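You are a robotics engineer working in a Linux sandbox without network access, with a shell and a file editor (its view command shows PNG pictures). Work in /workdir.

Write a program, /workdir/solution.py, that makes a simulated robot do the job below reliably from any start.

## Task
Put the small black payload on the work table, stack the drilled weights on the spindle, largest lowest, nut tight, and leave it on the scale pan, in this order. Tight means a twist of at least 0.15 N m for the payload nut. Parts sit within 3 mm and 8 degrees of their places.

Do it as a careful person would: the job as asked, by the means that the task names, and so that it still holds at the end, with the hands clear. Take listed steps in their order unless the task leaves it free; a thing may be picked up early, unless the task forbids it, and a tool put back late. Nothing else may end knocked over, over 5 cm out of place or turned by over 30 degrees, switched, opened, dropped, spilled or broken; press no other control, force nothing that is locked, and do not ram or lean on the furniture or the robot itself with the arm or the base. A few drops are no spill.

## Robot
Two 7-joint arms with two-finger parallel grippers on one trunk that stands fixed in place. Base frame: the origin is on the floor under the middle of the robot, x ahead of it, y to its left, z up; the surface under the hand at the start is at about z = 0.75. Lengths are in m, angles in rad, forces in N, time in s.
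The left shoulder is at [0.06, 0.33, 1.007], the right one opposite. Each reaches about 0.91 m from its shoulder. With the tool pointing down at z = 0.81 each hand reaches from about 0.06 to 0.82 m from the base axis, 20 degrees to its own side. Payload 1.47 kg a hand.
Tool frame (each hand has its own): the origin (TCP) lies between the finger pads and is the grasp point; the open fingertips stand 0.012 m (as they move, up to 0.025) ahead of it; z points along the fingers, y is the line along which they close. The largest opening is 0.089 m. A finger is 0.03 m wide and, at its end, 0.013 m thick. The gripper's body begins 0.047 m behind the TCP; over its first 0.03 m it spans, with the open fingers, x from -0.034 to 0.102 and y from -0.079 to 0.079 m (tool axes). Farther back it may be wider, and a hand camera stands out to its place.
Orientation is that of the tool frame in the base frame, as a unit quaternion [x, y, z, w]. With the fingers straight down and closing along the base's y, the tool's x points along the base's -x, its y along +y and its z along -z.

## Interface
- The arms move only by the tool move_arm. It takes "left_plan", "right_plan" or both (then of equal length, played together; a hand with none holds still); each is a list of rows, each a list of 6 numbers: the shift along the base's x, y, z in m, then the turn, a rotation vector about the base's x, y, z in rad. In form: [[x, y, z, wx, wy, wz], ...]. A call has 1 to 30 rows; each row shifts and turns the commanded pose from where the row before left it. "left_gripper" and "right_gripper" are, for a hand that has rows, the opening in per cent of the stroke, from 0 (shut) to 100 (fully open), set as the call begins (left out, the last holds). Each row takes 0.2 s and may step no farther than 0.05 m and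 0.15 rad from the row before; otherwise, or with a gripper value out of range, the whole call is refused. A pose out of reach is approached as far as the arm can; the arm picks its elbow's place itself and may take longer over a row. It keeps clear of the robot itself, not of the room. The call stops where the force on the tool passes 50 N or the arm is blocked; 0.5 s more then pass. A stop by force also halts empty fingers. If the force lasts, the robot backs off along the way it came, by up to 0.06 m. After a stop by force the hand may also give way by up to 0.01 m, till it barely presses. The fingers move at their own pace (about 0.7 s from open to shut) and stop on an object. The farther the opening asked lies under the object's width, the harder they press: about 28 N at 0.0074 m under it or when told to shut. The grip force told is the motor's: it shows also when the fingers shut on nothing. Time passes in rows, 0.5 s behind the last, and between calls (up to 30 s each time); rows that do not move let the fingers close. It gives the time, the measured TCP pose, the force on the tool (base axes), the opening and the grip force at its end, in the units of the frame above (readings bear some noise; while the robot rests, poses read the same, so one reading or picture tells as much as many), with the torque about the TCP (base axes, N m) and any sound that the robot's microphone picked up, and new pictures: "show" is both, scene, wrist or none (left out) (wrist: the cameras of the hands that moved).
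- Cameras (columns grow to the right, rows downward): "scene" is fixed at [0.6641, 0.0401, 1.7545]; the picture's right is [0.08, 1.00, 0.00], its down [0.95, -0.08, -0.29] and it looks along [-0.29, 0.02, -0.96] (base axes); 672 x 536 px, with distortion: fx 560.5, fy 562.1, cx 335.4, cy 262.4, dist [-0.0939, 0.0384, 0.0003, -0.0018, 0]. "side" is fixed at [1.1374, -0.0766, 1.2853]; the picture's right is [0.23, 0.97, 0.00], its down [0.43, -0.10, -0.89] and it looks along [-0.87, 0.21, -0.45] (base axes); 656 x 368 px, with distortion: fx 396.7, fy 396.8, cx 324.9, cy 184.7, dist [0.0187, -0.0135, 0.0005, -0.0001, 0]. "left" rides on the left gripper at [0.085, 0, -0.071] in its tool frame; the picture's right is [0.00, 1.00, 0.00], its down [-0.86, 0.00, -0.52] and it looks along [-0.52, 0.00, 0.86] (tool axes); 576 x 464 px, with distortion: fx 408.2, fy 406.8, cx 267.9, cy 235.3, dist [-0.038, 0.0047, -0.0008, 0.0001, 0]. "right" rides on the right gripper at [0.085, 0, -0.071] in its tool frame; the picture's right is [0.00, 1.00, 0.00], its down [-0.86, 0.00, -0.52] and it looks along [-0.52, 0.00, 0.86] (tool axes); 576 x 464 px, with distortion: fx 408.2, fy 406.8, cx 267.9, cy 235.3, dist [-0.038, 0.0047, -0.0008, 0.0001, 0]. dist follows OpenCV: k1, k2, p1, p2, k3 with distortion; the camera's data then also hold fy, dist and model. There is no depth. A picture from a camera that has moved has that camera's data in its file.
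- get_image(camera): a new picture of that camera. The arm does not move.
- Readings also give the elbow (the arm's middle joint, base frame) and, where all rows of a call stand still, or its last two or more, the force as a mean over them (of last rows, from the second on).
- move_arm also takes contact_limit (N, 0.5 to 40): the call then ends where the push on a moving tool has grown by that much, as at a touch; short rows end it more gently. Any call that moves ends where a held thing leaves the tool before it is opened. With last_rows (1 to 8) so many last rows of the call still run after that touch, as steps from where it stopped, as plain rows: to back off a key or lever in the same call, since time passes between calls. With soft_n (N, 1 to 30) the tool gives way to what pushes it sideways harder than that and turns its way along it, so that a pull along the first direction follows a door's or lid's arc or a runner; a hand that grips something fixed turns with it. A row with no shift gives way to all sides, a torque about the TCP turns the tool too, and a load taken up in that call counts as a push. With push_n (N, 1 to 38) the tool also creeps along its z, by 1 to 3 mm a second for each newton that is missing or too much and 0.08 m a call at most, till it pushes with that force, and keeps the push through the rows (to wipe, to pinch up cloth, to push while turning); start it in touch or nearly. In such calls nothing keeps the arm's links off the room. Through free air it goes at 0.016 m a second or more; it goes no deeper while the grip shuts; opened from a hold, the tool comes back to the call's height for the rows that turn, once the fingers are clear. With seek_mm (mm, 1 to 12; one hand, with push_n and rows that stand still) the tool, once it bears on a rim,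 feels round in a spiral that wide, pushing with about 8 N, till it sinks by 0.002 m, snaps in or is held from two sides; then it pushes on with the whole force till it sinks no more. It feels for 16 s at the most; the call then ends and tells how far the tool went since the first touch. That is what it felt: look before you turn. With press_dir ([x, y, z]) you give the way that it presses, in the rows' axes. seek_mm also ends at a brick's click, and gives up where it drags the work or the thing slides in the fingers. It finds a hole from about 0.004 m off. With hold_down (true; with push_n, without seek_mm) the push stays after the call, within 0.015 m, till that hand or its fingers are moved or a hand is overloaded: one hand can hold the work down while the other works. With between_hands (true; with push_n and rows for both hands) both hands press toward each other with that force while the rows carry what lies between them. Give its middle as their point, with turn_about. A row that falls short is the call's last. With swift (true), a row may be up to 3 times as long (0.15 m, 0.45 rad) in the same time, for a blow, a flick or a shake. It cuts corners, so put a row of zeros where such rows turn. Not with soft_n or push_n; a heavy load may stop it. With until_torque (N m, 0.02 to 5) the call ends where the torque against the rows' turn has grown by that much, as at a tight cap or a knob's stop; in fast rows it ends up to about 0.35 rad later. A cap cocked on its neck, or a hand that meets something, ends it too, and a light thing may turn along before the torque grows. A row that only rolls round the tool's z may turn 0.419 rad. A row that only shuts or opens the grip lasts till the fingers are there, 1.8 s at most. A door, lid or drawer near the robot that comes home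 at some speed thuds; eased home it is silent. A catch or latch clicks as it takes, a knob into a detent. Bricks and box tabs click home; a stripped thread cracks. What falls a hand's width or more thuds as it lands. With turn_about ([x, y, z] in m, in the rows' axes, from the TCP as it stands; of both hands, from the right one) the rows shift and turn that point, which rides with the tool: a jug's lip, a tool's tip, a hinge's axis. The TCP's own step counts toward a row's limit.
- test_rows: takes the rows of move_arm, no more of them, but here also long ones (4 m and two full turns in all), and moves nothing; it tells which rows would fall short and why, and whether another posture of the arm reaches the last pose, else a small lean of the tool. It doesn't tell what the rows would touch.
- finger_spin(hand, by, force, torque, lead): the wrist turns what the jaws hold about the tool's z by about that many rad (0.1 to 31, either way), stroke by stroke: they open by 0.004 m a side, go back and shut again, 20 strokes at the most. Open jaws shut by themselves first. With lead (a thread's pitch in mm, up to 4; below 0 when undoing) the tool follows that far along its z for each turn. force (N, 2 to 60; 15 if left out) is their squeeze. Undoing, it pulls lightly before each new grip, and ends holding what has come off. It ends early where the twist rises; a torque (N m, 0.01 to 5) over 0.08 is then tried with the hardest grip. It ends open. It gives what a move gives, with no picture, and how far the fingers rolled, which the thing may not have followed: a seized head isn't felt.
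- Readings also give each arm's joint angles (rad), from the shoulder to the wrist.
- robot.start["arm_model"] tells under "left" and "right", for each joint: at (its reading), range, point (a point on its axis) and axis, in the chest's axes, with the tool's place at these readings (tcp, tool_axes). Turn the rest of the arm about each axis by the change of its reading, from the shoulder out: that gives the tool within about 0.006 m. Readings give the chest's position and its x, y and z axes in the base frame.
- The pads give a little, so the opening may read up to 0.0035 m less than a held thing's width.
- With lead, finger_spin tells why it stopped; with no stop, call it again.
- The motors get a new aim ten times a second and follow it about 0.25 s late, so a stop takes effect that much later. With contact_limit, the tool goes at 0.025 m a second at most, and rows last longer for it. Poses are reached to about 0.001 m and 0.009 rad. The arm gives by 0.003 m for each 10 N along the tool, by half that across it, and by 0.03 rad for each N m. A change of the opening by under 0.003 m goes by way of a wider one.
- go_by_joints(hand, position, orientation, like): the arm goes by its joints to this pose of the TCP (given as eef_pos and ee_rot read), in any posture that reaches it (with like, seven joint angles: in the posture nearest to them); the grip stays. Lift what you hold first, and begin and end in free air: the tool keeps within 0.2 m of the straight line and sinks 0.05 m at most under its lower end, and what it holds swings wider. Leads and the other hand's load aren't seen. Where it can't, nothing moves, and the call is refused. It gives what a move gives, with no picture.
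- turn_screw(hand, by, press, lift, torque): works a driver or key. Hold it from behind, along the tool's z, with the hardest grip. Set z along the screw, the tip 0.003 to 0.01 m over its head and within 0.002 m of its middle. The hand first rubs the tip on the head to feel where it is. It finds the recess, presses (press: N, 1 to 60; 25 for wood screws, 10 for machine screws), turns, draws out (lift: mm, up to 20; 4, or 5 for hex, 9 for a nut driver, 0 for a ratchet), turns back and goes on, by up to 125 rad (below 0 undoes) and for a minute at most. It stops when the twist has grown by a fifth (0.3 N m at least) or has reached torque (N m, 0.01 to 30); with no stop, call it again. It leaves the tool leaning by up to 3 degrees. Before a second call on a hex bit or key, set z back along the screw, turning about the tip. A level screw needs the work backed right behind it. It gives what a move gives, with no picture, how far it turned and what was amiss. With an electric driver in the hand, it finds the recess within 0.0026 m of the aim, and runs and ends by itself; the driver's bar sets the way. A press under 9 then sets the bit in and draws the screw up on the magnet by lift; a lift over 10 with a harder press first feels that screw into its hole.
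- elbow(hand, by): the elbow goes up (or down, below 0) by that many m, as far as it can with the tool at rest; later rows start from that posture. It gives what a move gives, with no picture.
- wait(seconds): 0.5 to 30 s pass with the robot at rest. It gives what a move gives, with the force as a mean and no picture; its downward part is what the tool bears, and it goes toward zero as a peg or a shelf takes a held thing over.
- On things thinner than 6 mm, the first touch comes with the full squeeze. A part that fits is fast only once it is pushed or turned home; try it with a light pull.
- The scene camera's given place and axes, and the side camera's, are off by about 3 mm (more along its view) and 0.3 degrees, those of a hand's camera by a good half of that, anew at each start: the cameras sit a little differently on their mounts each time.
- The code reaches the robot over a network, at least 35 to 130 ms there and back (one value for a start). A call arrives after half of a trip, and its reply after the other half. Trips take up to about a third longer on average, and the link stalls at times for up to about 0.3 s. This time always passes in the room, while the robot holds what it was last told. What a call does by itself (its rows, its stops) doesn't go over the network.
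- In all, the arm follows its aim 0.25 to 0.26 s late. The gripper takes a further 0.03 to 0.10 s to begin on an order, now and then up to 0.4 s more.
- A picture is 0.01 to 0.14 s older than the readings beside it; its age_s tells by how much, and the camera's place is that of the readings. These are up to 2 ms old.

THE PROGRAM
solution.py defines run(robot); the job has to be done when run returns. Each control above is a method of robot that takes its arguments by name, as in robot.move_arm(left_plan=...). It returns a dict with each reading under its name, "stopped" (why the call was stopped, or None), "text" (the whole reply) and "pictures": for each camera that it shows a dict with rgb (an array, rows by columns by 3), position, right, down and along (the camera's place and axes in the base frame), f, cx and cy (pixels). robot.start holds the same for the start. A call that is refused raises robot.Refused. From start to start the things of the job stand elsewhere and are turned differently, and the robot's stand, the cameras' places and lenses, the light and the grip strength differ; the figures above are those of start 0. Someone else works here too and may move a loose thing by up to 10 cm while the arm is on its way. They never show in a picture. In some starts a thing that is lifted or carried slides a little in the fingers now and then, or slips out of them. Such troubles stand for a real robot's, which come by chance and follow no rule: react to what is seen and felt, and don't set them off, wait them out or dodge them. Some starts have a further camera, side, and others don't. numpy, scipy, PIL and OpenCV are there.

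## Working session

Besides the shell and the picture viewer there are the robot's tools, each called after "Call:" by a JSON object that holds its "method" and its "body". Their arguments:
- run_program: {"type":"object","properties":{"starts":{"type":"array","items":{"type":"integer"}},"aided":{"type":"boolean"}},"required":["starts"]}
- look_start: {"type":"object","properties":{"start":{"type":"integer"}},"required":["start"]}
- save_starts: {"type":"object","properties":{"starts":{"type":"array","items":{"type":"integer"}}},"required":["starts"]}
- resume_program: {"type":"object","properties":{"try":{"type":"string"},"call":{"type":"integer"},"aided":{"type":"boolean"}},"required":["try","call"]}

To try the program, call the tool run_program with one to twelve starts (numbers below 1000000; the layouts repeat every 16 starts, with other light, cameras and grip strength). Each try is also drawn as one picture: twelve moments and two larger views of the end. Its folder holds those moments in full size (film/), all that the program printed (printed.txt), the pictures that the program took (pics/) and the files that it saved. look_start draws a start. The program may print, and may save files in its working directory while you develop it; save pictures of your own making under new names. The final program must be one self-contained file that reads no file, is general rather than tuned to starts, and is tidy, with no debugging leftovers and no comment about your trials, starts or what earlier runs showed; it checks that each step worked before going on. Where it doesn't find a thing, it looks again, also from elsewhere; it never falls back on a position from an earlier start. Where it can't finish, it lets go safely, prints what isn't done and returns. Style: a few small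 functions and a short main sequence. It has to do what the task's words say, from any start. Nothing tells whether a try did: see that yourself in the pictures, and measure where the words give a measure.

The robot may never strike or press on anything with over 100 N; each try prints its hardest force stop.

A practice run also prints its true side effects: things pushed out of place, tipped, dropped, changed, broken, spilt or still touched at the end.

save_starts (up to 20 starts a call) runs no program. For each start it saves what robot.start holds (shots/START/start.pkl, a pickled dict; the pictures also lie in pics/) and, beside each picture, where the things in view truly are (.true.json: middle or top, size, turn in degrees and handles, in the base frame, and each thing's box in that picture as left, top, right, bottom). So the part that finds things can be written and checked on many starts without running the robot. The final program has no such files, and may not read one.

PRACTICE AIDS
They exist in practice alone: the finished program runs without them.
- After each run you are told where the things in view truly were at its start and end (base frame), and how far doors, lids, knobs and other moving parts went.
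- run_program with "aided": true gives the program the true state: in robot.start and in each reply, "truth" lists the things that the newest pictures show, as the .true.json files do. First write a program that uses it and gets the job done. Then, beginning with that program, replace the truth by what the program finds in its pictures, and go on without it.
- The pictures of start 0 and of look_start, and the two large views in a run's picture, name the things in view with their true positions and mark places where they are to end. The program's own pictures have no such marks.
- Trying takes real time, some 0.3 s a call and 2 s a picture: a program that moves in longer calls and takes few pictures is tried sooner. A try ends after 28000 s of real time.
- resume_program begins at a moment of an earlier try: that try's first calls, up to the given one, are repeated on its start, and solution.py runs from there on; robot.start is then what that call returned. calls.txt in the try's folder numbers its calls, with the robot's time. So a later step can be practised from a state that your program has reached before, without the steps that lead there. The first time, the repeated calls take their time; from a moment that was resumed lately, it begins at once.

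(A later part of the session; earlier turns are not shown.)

Call:
{"method": "run_program", "body": {"starts": [4], "aided": true}}

```text
start 4: the program ran to its end; ended at 309 s after 158 calls; force stops 0; side effects: payload tipped; picture: runs/021_start4/film.png
truly, at the start (base frame, m): small black payload middle [0.477, 0.238, 0.875], turned 2.0 degrees; work table top [0.657, -0.15, 0.75], turned 0.0 degrees; scale pan top [0.481, 0.242, 0.857], turned -6.0 degrees; payload spindle middle [0.281, -0.001, 0.785], turned -74.0 degrees; large drilled weight middle [0.538, 0.013, 0.76], turned 116.0 degrees; medium drilled weight middle [0.243, 0.083, 0.758], turned -30.0 degrees; small drilled weight middle [0.464, -0.004, 0.756], turned -114.0 degrees; payload nut middle [0.643, 0.036, 0.757], turned -6.0 degrees; two kilo iron weight middle [0.366, 0.249, 0.879], turned 29.0 degrees; steel scale pan middle [0.425, 0.248, 0.851], turned -6.0 degrees; scale power switch middle [0.304, 0.225, 0.805], turned to 12.0 degrees (shut -12.0, open 12.0); five hundred gram iron weight middle [0.396, -0.128, 0.769], turned -6.0 degrees; zero key middle [0.455, 0.114, 0.821], slid to -0.0 (shut 0.0, open 0.001); pieces key middle [0.448, 0.099, 0.809], slid to -0.0 (shut 0.0, open 0.001); tare key middle [0.473, 0.112, 0.821], slid to -0.0 (shut 0.0, open 0.001); memory plus key middle [0.466, 0.097, 0.809], slid to -0.0 (shut 0.0, open 0.001)
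truly, at the end (base frame, m): small black payload middle [0.74, 0.153, 0.773], turned 18.0 degrees; scale pan top [0.481, 0.242, 0.857], turned -6.0 degrees; payload spindle middle [0.281, -0.001, 0.785], turned -74.0 degrees; large drilled weight middle [0.538, 0.013, 0.76], turned 116.0 degrees; medium drilled weight middle [0.243, 0.083, 0.758], turned -30.0 degrees; small drilled weight middle [0.464, -0.004, 0.756], turned -114.0 degrees; payload nut middle [0.643, 0.036, 0.757], turned -6.0 degrees; lid middle [0.27, -0.485, 0.96], turned -55.0 degrees; unit key middle [0.491, 0.11, 0.821], slid to -0.0 (shut 0.0, open 0.001); cal key middle [0.484, 0.096, 0.809], slid to -0.0 (shut 0.0, open 0.001); tare key middle [0.473, 0.112, 0.821], slid to -0.0 (shut 0.0, open 0.001); memory plus key middle [0.466, 0.097, 0.809], slid to -0.0 (shut 0.0, open 0.001); zero key middle [0.455, 0.114, 0.821], slid to -0.0 (shut 0.0, open 0.001); pieces key middle [0.448, 0.099, 0.809], slid to -0.0 (shut 0.0, open 0.001); steel scale pan middle [0.425, 0.248, 0.851], turned -6.0 degrees; bench scale middle [0.422, 0.222, 0.802], turned -6.0 degrees
truly, parts that move: scale power switch turns from -12 (shut) to 12 (open) degrees: 12 at the start, 12 to 12 on the way, 12 at the end; zero key slides from 0 (shut) to 1 (open) mm: -0 at the start, -0 to -0 on the way, -0 at the end; pieces key slides from 0 (shut) to 1 (open) mm: -0 at the start, -0 to -0 on the way, -0 at the end; tare key slides from 0 (shut) to 1 (open) mm: -0 at the start, -0 to -0 on the way, -0 at the end; memory plus key slides from 0 (shut) to 1 (open) mm: -0 at the start, -0 to -0 on the way, -0 at the end; unit key slides from 0 (shut) to 1 (open) mm: -0 at the start, -0 to -0 on the way, -0 at the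 end; cal key slides from 0 (shut) to 1 (open) mm: -0 at the start, -0 to -0 on the way, -0 at the end; weight case lid turns from 0 (shut) to 105 (open) degrees: -0 at the start, -0 to -0 on the way, -0 at the end
90 0.036 0.0165 0.038 [(-18, 82), (-17, 82), (-14, 82), (-14, 82), (-14, 82), (-14, 82), (-14, 82)]
0 0.036 0.0165 0.038 [(-19, 82), (-11, 82), (-3, 82), (-3, 82), (-3, 82), (-3, 82), (-3, 82)]
90 0.03 0.016 0.034 [(-18, 82), (-16, 82), (-9, 82), (-7, 82), (-7, 82), (-7, 82), (-7, 82)]
90 0.026 0.02 0.034 [(-19, 82), (-14, 82), (-8, 82), (-2, 82), (-1, 82), (-1, 82), (-1, 82)]
0 0.03 0.016 0.034 [(-17, 82), (-10, 82), (-4, 82), (2, 82), (6, 82), (6, 82), (6, 82)]
```

```bash
cd /workdir && cat build.sh && wc -l src/*.py && cat src/head.py && cat src/vision.py
```

```text
#!/bin/sh
# ./build.sh [dev [scenario]]
cd /workdir; cat src/head.py src/vision.py src/arm.py src/job.py > clean.py
if [ "$1" = dev ]; then cat clean.py src/dev.py ${2:+src/scen_$2.py} > solution.py; else cp clean.py solution.py; fi
python3 -c "import ast;ast.parse(open('solution.py').read())" && wc -l clean.py
  185 src/arm.py
   82 src/dev.py
   53 src/head.py
  510 src/job.py
   28 src/scen_lay.py
   26 src/scen_tip.py
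  276 src/vision.py
 1160 total
"""Takes the payload off the scale, stacks the drilled weights on the spindle, tightens the nut
and leaves the stack on the scale pan."""
from collections import namedtuple
from functools import partial
from itertools import takewhile

import cv2
import numpy as np
from scipy import ndimage
from scipy.optimize import least_squares
from scipy.spatial import ConvexHull
from scipy.spatial.transform import Rotation

Pose = namedtuple("Pose", "position yaw tilt")
Sighting = namedtuple("Sighting", "foot yaw score misfit lean", defaults=[0.0])
Hold = namedtuple("Hold", "part offset tilt")
# A part's outline has `radius` (half the width across flats) at `height`, and `low_radius` at `low`.
# `top` is the height of its middle: the hole's mouth, the rod's tip or the screw's head.
# The fingertips grip it `grip_height` over its foot.
Part = namedtuple("Part", "name colour hexagon radius height low_radius low top grip_width grip_height")

LARGE = Part("large weight", "iron", True, 0.023, 0.021, 0.0202, 0.001, 0.0198, 0.046, 0.003)
MEDIUM = Part("medium weight", "iron", True, 0.017, 0.017, 0.015, 0.001, 0.016, 0.034, 0.003)
SMALL = Part("small weight", "iron", True, 0.0136, 0.013, 0.012, 0.001, 0.0123, 0.0272, 0.003)
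NUT = Part("nut", "brass", False, 0.0127, 0.014, 0.0127, 0.0045, 0.0144, 0.0258, 0.003)
SPINDLE = Part("spindle", "steel", False, 0.022, 0.009, 0.022, 0.009, 0.07, 0.006, 0.045)
STACK = Part("stack", "iron", True, 0.023, 0.03, 0.0202, 0.01, 0.074, 0.0258, 0.063)
BOLTED = Part("bolted stack", "brass", False, 0.013, 0.074, 0.013, 0.074, 0.074, 0.0258, 0.063)
PAYLOAD = LARGE._replace(name="payload", top=0.038)
BIG_WEIGHT = LARGE._replace(name="weight on the pan", radius=0.056, height=0.044, low_radius=0.05)
THIRD_RINGS = {PAYLOAD: [(0.017, 0.036)], NUT: [(0.007, 0.0)]}

TABLE, PAN, CLUTTER_TOP, HOVER = 0.75, 0.857, 0.795, 0.94
ROD_TIP, ROD_RADIUS, HOLE_RADIUS, SCREW_RADIUS = 0.82, 0.003, 0.0037, 0.005
SEATS = {LARGE: 0.759, MEDIUM: 0.780, SMALL: 0.797, NUT: 0.810}
SCALE_SIZE = np.array([0.233, 0.289])
AREA = (0.16, 0.92), (-0.3, 0.62)
FULL_OPENING, ELBOW_BULGE, WORK_MARGIN = 0.0889, 0.11, 0.12
UP = np.array([0.0, 0.0, 1.0])

PARKS = {"left": Pose(np.array([0.64, 0.12, 1.25]), 2.8, 0.8),
         "right": Pose(np.array([0.35, -0.45, 1.2]), 2.75, 0.3)}
LOOKOUTS = {"right": [Pose(np.array([0.30, 0.02, 1.04]), -np.pi / 2, 0.7),
                      Pose(np.array([0.50, -0.06, 1.04]), np.pi, 0.54)],
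            "left": [Pose(np.array([0.68, 0.05, 1.04]), np.pi, 0.54),
                     Pose(np.array([0.60, 0.20, 1.08]), np.pi, 0.25)]}
CALIBRATION_VIEWS = [(-1, -0.03, 0.95), (-1, -0.04, 0.88), (-1, 0.06, 0.88), (1, 0.06, 0.88), (1, -0.04, 0.88),
                     (0, -0.03, 0.88), (0, 0.05, 0.88)]
MEETING = np.array([0.45, 0.0, 0.95])
TILTS, LOW_TILTS, QUARTER_TURN = np.radians([0, 8, 16, 24, 32, -8, -16]), np.radians([-16, -22]), np.radians(80)
WOUND, STROKE, STROKES = np.radians(335), np.radians(310), 8
NUDGES = 0.001 * np.array([[0, 0], [0, 0], [1.2, 0], [-1.2, 0], [0, 1], [0, -1]])
TIGHT_ENOUGH, AMPLY_TIGHT = 0.18, 0.24


def unit(angle):
    return np.stack([np.cos(angle), np.sin(angle), np.zeros_like(angle)], -1)


def apart(a, b):
    return np.linalg.norm((a - b)[..., :2], axis=-1)


def plane(xs, ys, z):
    return np.stack(np.broadcast_arrays(xs[:, None], ys[None, :], z), -1)


class View:
    """A picture with its camera, and its colours measured against the table's wood."""

    def __init__(self, picture, mount_error=np.zeros(6)):
        self.lens = picture
        self.correct(mount_error)
        rgb = cv2.GaussianBlur(picture["rgb"].astype(np.float32), (0, 0), 0.7) + 6
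        light = rgb.mean(2)
        red, yellow = np.log(rgb[..., 0] / rgb[..., 1]), np.log(rgb[..., 1] / rgb[..., 2])
        woody = (red > 0.12) & (red < 0.55) & (yellow > 0.2) & (yellow < 0.75) & (light > 70)
        red0, yellow0, light0 = [np.median(c[woody]) if woody.any() else usual
                                 for c, usual in ((red, 0.3), (yellow, 0.4), (light, 150))]
        shade = light / np.float32(light0)
        red, yellow = red - np.float32(red0), yellow - np.float32(yellow0)
        self.layers = {
            "light": shade,
            "bright": np.log(shade),
            "dark": -np.log(shade),
            "iron": 1 - np.minimum(shade / 0.8, 1),
            "brass": np.clip((yellow - red) / 0.6, 0, 1),
            "steel": np.clip(-(red + yellow) / np.float32(red0 + yellow0), 0, 1) * np.minimum(shade / 0.4, 1),
            "wood": np.float32((abs(red) < 0.18) & (abs(yellow) < 0.16) & (shade > 0.68)),
        }

    def correct(self, mount_error):
        axes = np.array([self.lens[k] for k in ("right", "down", "along")]).T
        self.eye = self.lens["position"] + axes @ mount_error[:3]
        self.axes = axes @ Rotation.from_rotvec(mount_error[3:]).as_matrix()
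        return self

    def project(self, points):
        local = (points - self.eye) @ self.axes
        depth = np.maximum(local[..., 2], 1e-6)
        x, y = np.clip(local[..., 0] / depth, -1.2, 1.2), np.clip(local[..., 1] / depth, -1.2, 1.2)
        k1, k2, p1, p2, k3 = self.lens["dist"]
        r2 = x * x + y * y
        gain = 1 + r2 * (k1 + r2 * (k2 + r2 * k3))
        u = x * gain + 2 * p1 * x * y + p2 * (r2 + 2 * x * x)
        v = y * gain + 2 * p2 * x * y + p1 * (r2 + 2 * y * y)
        return self.lens["f"] * u + self.lens["cx"], self.lens["fy"] * v + self.lens["cy"]

    def sample(self, layer, points):
        u, v = self.project(points)
        return ndimage.map_coordinates(self.layers[layer], [v, u], order=1)

    def pixel_size(self, point):
        return np.linalg.norm(point - self.eye) / self.lens["f"]


def outline(view, part, foot, yaw):
    """Points of a standing part's silhouette, and their outward directions."""
    if part.hexagon:
        out = unit(np.repeat(yaw + np.radians(np.arange(30, 390, 60)), 12))
        shape = out + np.tile(np.linspace(-0.45, 0.45, 12), 6)[:, None] * np.cross(UP, out)
    else:
        shape = out = unit(np.radians(np.arange(0, 360, 5.0)))
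    top = foot + part.radius * shape + part.height * UP
    low = foot + part.low_radius * shape + part.low * UP
    side_shows = (np.cross(np.cross(UP, out), top - low) * (view.eye - top)).sum(1) > 0
    return np.where(side_shows[:, None], low, top), out


def edge_offsets(view, layer, points, out, reach):
    """How far outward of each point the layer falls most steeply, and by how much."""
    step = view.pixel_size(points[0]) / 2
    offsets = np.arange(-int(reach / step) - 3, int(reach / step) + 4) * step
    profile = view.sample(layer, points[:, None] + offsets[:, None] * out[:, None])
    fall = profile[:, :-4] - profile[:, 4:]
    best, rows = fall[:, 1:-1].argmax(1) + 1, np.arange(len(fall))
    before, peak, after = (fall[rows, best + k] for k in (-1, 0, 1))
    vertex = np.clip((before - after) / np.minimum(before - 2 * peak + after, -1e-9) / 2, -1, 1)
    return offsets[best + 2] + vertex * step, peak


def fit_edges(view, layer, model, foot, yaw, reach, faint):
    """Move a model onto the picture's edges. Gives the pose, the share that fits, and the misfit in size."""
    foot, size = np.array(foot, float), max(view.pixel_size(foot), 0.0004)
    for span in (reach, reach / 2, reach / 4, 0):
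        points, out = model(foot, yaw)
        found, strength = edge_offsets(view, layer, points, out, max(span, 2.5 * size))
        design = np.c_[out[:, :2], np.cross(points - foot, out)[:, 2], np.ones(len(out))]
        trust = weight = np.clip(strength / faint - 1, 0, 1)
        for slack in np.geomspace(max(span, 2 * size), size, 5):
            normal = design.T @ (design * weight[:, None]) + np.diag([0.1, 0.1, 1e-5, 3])
            change = np.linalg.solve(normal, design.T @ (found * weight))
            weight = trust * np.exp(-((found - design @ change) / slack) ** 2)
        foot[:2] += change[:2]
        yaw += change[2]
    return Sighting(foot, yaw, weight.mean(), change[3])


def ring(radius, height, foot, yaw):
    out = unit(np.radians(np.arange(0, 360, 10.0)))
    return foot + radius * out + height * UP, out


def ring_light(view, foot, radius, height):
    return view.sample("light", ring(radius, height, foot, 0)[0])


def patches(view, layer, radius, level, height):
    """Feet of the things that show a round patch of that layer, the likeliest first."""
    points = plane(np.arange(*AREA[0], 0.002), np.arange(*AREA[1], 0.002), level + height)
    cells = np.arange(-int(900 * radius), int(900 * radius) + 1) * 0.002 / radius
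    r = np.hypot(cells[:, None], cells[None, :])
    inner, outer = r < 0.9, (r > 1.3) & (r < 1.8)
    response = cv2.filter2D(view.sample(layer, points), -1, inner / inner.sum() - outer / outer.sum())
    steep = apart(points, view.eye) < view.eye[2] - level
    peaks = (response > 0.15) & (response == ndimage.maximum_filter(response, 11)) & steep
    return points[peaks][np.argsort(-response[peaks])][:12] - height * UP


def fit_outline(view, part, foot, reach):
    fits = [fit_edges(view, part.colour, partial(outline, view, part), foot, yaw, reach, 0.08)
            for yaw in np.radians([0, 20, 40] if part.hexagon else [0])]
    return max(fits, key=lambda seen: seen.score)


def find_payload(view, part, level):
    """The payload shows as a bright screw head in the middle of a black hexagon."""
    for foot in patches(view, "bright", SCREW_RADIUS, level, part.top):
        head = fit_edges(view, "bright", partial(ring, SCREW_RADIUS, part.top), foot, 0, 0.003, 0.1)
        inside, *around = (ring_light(view, head.foot, r, part.top) for r in (0.003, 0.009, 0.012, 0.015))
        if head.score > 0.6 and abs(head.misfit) < 0.001 and np.median(inside) > 1.5 * np.percentile(around, 95):
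            body = fit_outline(view, part, head.foot, 0.003)
            if body.score > 0.2:
                yield head._replace(yaw=body.yaw, score=head.score + body.score / 2)


def find_upright(view, part, level):
    """Weights and nut are told by outline, size and hole, the spindle by its bare grey disc."""
    for foot in patches(view, part.colour, part.radius, level, 0.7 * part.height + 0.3 * part.low):
        seen = fit_outline(view, part, foot, max(0.006, part.radius / 4))
        middle, around = (np.median(ring_light(view, seen.foot, r, part.height - 0.001)) for r in (0.0015, 0.0065))
        if part is BIG_WEIGHT:
            likely = seen.score > 0.25 and abs(seen.misfit) < 0.004
        else:
            marked = around > 0.36 if part is SPINDLE else part in (STACK, BOLTED) or middle < 0.8 * around
            likely = marked and seen.score > (0.45 if part is STACK else 0.6) and abs(seen.misfit) < 0.0012
        if likely:
            yield seen


def corners(part, lean):
    """The corners of a part that leans over toward +x by that angle, from the table under its base's middle."""
    count = 6 if part.hexagon else 24
    out = unit((2 * np.arange(count) + 1) * np.pi / count) / np.cos(np.pi / count)
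    rings = [(part.low_radius, part.low), (part.radius, part.height)] + THIRD_RINGS.get(part, [])
    points = Rotation.from_euler("y", lean).apply(np.concatenate([r * out + h * UP for r, h in rings]))
    return points - points[:, 2].min() * UP


def silhouette(view, shape, foot, yaw):
    """Points round the silhouette of a convex shape, and their outward directions."""
    rays = foot + shape @ cv2.Rodrigues(yaw * UP)[0].T - view.eye
    flat = view.eye + rays * rays[:, 2].mean() / rays[:, 2:]
    rim = flat[ConvexHull(flat[:, :2]).vertices]
    sides = np.roll(rim, -1, 0) - rim
    lengths = np.linalg.norm(sides, axis=1)
    along = (np.arange(72) + 0.5) / 72 * lengths.sum()
    side = np.searchsorted(lengths.cumsum(), along)
    ahead = sides[side] / lengths[side, None]
    return rim[side] + ahead * (along - (lengths.cumsum() - lengths)[side])[:, None], np.cross(ahead, UP)


def find_fallen(view, part, level):
    """The part on its side, with its top toward the yaw, or upside down."""
    on_side = np.pi / 2 - np.arctan2(part.radius - part.low_radius, part.height - part.low)
    for lean, yaws in ((on_side, np.radians(range(0, 360, 30))), (np.pi, np.radians([0, 20, 40]))):
        shape = corners(part, lean)
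        ahead, _, up = shape.mean(0)
        for middle in patches(view, part.colour, part.radius, level, up):
            model = partial(silhouette, view, shape)
            fits = [fit_edges(view, part.colour, model, middle - ahead * unit(yaw), yaw, 0.008, 0.08) for yaw in yaws]
            seen = max(fits, key=lambda seen: seen.score)
            if seen.score > 0.55 and abs(seen.misfit) < 0.001:
                yield seen._replace(lean=lean)


def find(views, part, levels=(TABLE,), allowed=lambda seen: True, fallen=False):
    """The best sighting of the part at one of those levels, or None. Sharp views count for more."""
    finders = [find_payload if part is PAYLOAD else find_upright] + [find_fallen] * fallen
    found = [(seen.score - 100 * view.pixel_size(seen.foot), seen) for view in views for level in levels
             for finder in finders for seen in finder(view, part, level) if allowed(seen)]
    return max(found, key=lambda pair: pair[0])[1] if found else None


def fit_hole(view, part, foot, reach):
    hole = partial(ring, HOLE_RADIUS, part.top)
    seen = fit_edges(view, "dark", hole, foot, 0, reach, 0.04)
    return seen.foot if seen.score > 0.4 and abs(seen.misfit) < 0.0007 else None


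def rod_outline(view, lowest, foot, yaw):
    """The sides and the far end of the rod, where it stands out of the stack."""
    away = np.arctan2(*(foot - view.eye)[1::-1])
    out = unit(away + np.radians(np.r_[[-90.0] * 10, np.linspace(-60, 60, 12), [90] * 10]))
    sides = np.linspace(lowest + 0.005, ROD_TIP - 0.002, 10)
    heights = np.r_[sides, [ROD_TIP - 0.0017] * 12, sides] - foot[2]
    return foot + ROD_RADIUS * out + heights[:, None] * UP, out


def fit_rod(view, foot, seat):
    """The foot of the rod itself, where it can be made out over a stack as high as `seat`."""
    seen = fit_edges(view, "light", partial(rod_outline, view, seat), foot, 0, 0.002, 0.05)
    return seen.foot if seen.score > 0.5 and abs(seen.misfit) < 0.0008 and apart(seen.foot, foot) < 0.002 else foot


def convex(mask):
    rim = cv2.convexHull(cv2.findNonZero(np.uint8(mask)))
    return cv2.fillConvexPoly(np.zeros(mask.shape, np.uint8), rim, 1) > 0


class Table:
    """The table from above: the work area round the job's things, and how high the scale and clutter stand."""

    STEP = 0.004

    def __init__(self, views, payload, parts):
        self.points = plane(np.arange(*AREA[0], self.STEP), np.arange(*AREA[1], self.STEP), TABLE)
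        wood = np.any([ndimage.binary_opening(view.sample("wood", self.points) > 0.9, np.ones((4, 4)))
                       for view in views], 0)
        top = convex(wood)
        self.left_edge = self.points[top][:, 1].max()
        self.scale = self.scale_outline(wood, payload)
        own = np.any([self.near(seen.foot, part.radius + 0.015) for part, seen in parts.items()], 0)
        clutter = top & ~wood & ~own & (self.distance(self.scale) > 0.05)
        self.inside = np.minimum(-self.distance(np.pad(top[1:-1, 1:-1], 1)),
                                 WORK_MARGIN - self.distance(convex(own | self.scale)))
        big = find(views, BIG_WEIGHT, [PAN], lambda seen: self.on_scale(seen.foot))
        self.levels = [(CLUTTER_TOP, self.distance(ndimage.binary_opening(clutter, np.ones((4, 4))))),
                       (PAN, self.distance(self.scale)),
                       (PAN + BIG_WEIGHT.height, self.distance(self.near(big.foot, 0.065) if big else self.scale))]

    def scale_outline(self, wood, payload):
        """The rectangle of the scale's size, under the payload, that hides the table best."""
        def within(points, yaw, margin):
            sides = unit(yaw + np.array([0, np.pi / 2]))
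            return (abs(points @ sides.T) < SCALE_SIZE / 2 + margin).all(-1)

        cells = np.arange(-55, 56) * self.STEP
        fits = []
        for yaw in np.radians(np.arange(-90, 90, 2.0)):
            inner, outer = (within(plane(cells, cells, 0), yaw, margin) for margin in (0, 0.015))
            match = cv2.filter2D(np.float32(wood), -1, np.float32(outer) - 3 * inner, borderType=0)
            match[~within(self.points - payload, yaw, -0.02)] = -np.inf
            fits.append((match.max(), yaw, match.argmax()))
        _, yaw, middle = max(fits)
        return within(self.points - self.points.reshape(-1, 3)[middle], yaw, 0.002)

    def distance(self, mask):
        return (ndimage.distance_transform_edt(~mask) - ndimage.distance_transform_edt(mask)) * self.STEP

    def cell(self, points):
        index = np.round((points - self.points[0, 0])[..., :2] / self.STEP).astype(int)
        return tuple(np.clip(index[..., k], 0, self.points.shape[k] - 1) for k in (0, 1))

    def near(self, point, radius):
        return apart(self.points, point) < radius

    def on_scale(self, point):
        return self.scale[self.cell(point)]
```

```bash
cd /workdir && cat src/arm.py
```

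```text
class Trouble(Exception):
    """A step did not work."""


def orientation(pose):
    """Tool down, turned by yaw, and leaning by tilt about the line along which it closes."""
    return Rotation.from_euler("ZY", [pose.yaw, np.pi + pose.tilt]).as_matrix()


def at_height(pose, z):
    return pose._replace(position=np.r_[pose.position[:2], z])


def shifted(pose, shift):
    return pose._replace(position=pose.position + shift)


def hover_over(pose):
    return at_height(pose, max(HOVER, pose.position[2] + 0.09))


def fingertip(width):
    """How far ahead of the TCP the fingertips stand at this opening."""
    return np.sqrt(0.055 ** 2 - (width / 2 - 0.009) ** 2) - 0.03


def grip_pose(part, foot, yaw, tilt):
    tips = foot + (part.grip_height + 0.015 * abs(np.sin(tilt))) * UP
    return Pose(tips - orientation(Pose(tips, yaw, tilt))[:, 2] * fingertip(part.grip_width), yaw, tilt)


def hand_outline(width):
    """Points round the fingers, the body, the camera and the wrist, in the tool's axes."""
    fingers = [(x, width / 2 + thick, z) for x in (-0.015, 0, 0.015)
               for thick, z in ((0, fingertip(width)), (0.013, fingertip(width)), (0.02, 0), (0.03, -0.025))]
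    rim = [(-0.034, 0), (-0.034, 0.055), (-0.02, 0.076), (0.02, 0.076), (0.102, 0.045), (0.102, 0)]
    body = [(x, y, z) for a, b in zip(rim, rim[1:]) for x, y in np.linspace(a, b, 5) for z in (-0.047, -0.09)]
    wrist = [(x, y, z) for x, y in ((-0.06, 0), (-0.042, 0.042), (0, 0.06)) for z in (-0.16, -0.22, -0.28)]
    half = np.array(fingers + body + wrist)
    return np.r_[half, half * [1, -1, 1]]


class Arm:
    def __init__(self, robot, side):
        self.robot, self.side, self.sign = robot, side, 1 if side == "left" else -1
        self.model = {key: np.array(value) for key, value in robot.start["arm_model"][side].items()}
        self.chest = np.array(robot.start["chest position"])
        self.shoulder = self.chest + self.model["point"][0]
        self.wall = self.shoulder[1] + ELBOW_BULGE if side == "left" else np.inf
        self.mount_error, self.calibrated, self.parked, self.held = np.zeros(6), False, False, None
        self.dropped = set()
        self.read(robot.start)
        self.aim = self.position, self.rotation
        camera = robot.start["pictures"][side]
        self.mount = {key: self.rotation.T @ camera[key] for key in ("right", "down", "along")}
        self.mount["position"] = self.rotation.T @ (camera["position"] - self.position)

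    def read(self, reply):
        self.position = np.array(reply[self.side + "_eef_pos"])
        self.rotation = Rotation.from_quat(reply[self.side + "_ee_rot"]).as_matrix()
        self.yaw = np.arctan2(-self.rotation[0, 1], self.rotation[1, 1])
        self.tilt = np.arctan2(self.rotation[2, 0], -self.rotation[2, 2])
        self.width = reply[self.side + "_gripper_width"]
        self.load = -reply[self.side + "_ft_force"][2]

    def call(self, control, aim, **arguments):
        """Run a control that aims the tool at a position and rotation, and notice a lost part."""
        try:
            reply = getattr(self.robot, control)(**arguments)
        except self.robot.Refused as refusal:
            raise Trouble(f"the {self.side} arm refused to move: {refusal}")
        self.read(reply)
        arrived = not reply["stopped"] and np.linalg.norm(aim[0] - self.position) < 0.004
        self.aim = aim if arrived else (self.position, self.rotation)
        if self.held and (self.width < 0.7 * self.held.part.grip_width or "left the tool" in str(reply["stopped"])):
            part, self.held = self.held.part, None
            self.dropped.add(part)
            raise Trouble(f"the {part.name} slipped out of the fingers")
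        return reply

    def held_foot(self):
        return self.position + self.rotation @ self.held.offset

    def bearing(self, point):
        return np.arctan2(point[1] - self.shoulder[1], point[0] - self.shoulder[0])

    def chain(self, joints):
        """Where the joints' axes and the tool are at these angles."""
        turn, shift, points, axes = np.eye(3), self.chest, [], []
        for point, axis, angle in zip(self.model["point"], self.model["axis"], joints - self.model["at"]):
            points.append(turn @ point + shift)
            axes.append(turn @ axis)
            turn = turn @ cv2.Rodrigues(axis * angle)[0]
            shift = points[-1] - turn @ point
        return np.array(points), np.array(axes), turn @ self.model["tcp"] + shift, turn @ self.model["tool_axes"].T

    def posture(self, pose):
        """Joint angles for the pose, with the elbow up and clear of the wall, or None."""
        goal, bearing, free = orientation(pose), self.bearing(pose.position), [0, 1, 3, 4, 5, 6]
        roll = (pose.yaw - bearing) % (2 * np.pi) - np.pi
        joints = np.array([-self.sign * bearing, 0.2, 0, 1.6, 0, 1.35, self.sign * roll])
        for _ in range(20):
            points, axes, position, rotation = self.chain(joints)
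            error = np.r_[pose.position - position, Rotation.from_matrix(goal @ rotation.T).as_rotvec()]
            if np.linalg.norm(error) < 1e-4:
                low, high = self.model["range"].T
                easy = (joints > low + 0.1).all() and (joints < high - 0.1).all() and joints[3] > 0.62
                return joints if easy and points[3, 1] + ELBOW_BULGE * abs(axes[3, 1]) < self.wall else None
            jacobian = np.c_[np.cross(axes, position - points), axes][free].T
            change = np.linalg.solve(jacobian.T @ jacobian + 1e-4 * np.eye(6), jacobian.T @ error)
            joints[free] += change / max(1, abs(change).max() / 0.5)
        return None

    def reaches(self, *poses):
        return all(self.posture(pose) is not None for pose in poses)

    def travel(self, pose):
        """Go through free air by the joints, which keeps the elbow in a known place."""
        joints, rotation = self.posture(pose), orientation(pose)
        if joints is None:
            raise Trouble(f"a place is out of the {self.side} arm's reach")
        self.parked = False
        reply = self.call("go_by_joints", (pose.position, rotation), hand=self.side, position=pose.position.tolist(),
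                          orientation=Rotation.from_matrix(rotation).as_quat().tolist(), like=joints.tolist())
        if reply["stopped"] or np.linalg.norm(self.position - pose.position) > 0.01:
            raise Trouble(f"the {self.side} arm did not get there: {reply['stopped']}")

    def rows(self, shift=np.zeros(3), turn=np.zeros(3), count=1, **options):
        aim = self.aim[0] + shift, Rotation.from_rotvec(turn).as_matrix() @ self.aim[1]
        options[self.side + "_plan"] = [(np.r_[shift, turn] / count).tolist()] * count
        return self.call("move_arm", aim, **options)

    def move(self, position, rotation=None, step=0.03, **options):
        """Go in a straight line. Tells whether something stopped the hand."""
        shift = position - self.aim[0]
        turn = np.zeros(3) if rotation is None else Rotation.from_matrix(rotation @ self.aim[1].T).as_rotvec()
        count = int(min(30, 1 + max(np.linalg.norm(shift) / step, np.linalg.norm(turn) / 0.14)))
        return bool(self.rows(shift, turn, count, **options)["stopped"])

    def feel_to(self, position, limit=5, step=0.005):
        """Go slowly, up to the first touch. Tells whether there was one."""
        return self.move(position, step=step, contact_limit=limit)

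    def rise(self, z):
        if self.aim[0][2] < z - 0.002:
            self.move(np.r_[self.aim[0][:2], z])

    def spin(self, angle, **options):
        return self.rows(turn=angle * UP, count=int(np.ceil(abs(angle) / 0.4)), **options)

    def fingers(self, width):
        self.held = None
        self.rows(**{self.side + "_gripper": min(100.0, 100 * width / FULL_OPENING)})

    def grips(self, width):
        """Shut the fingers. Tells whether they stopped on something of that width."""
        self.fingers(0)
        return abs(self.width - width) < 0.0025

    def opening(self, part):
        return part.grip_width + (0.009 if self.calibrated and part in SEATS else 0.016)

    def release(self):
        self.fingers(self.opening(self.held.part))
        self.rise(max(HOVER, self.position[2] + 0.09))

    def let_go(self):
        """Lower what the hand holds till it meets something, and leave it there."""
        self.feel_to(np.r_[self.aim[0][:2], TABLE], limit=6)
        self.release()

    def look(self):
        """A picture, with the camera placed by the tool's pose, which is the steadier reading."""
        picture = dict(self.rows(show="wrist")["pictures"][self.side])
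        picture.update({key: self.rotation @ vector for key, vector in self.mount.items()})
        picture["position"] += self.position
        return View(picture, self.mount_error)

    def park(self):
        if not self.parked:
            self.rise(HOVER)
            self.travel(PARKS[self.side])
            self.parked = True
```

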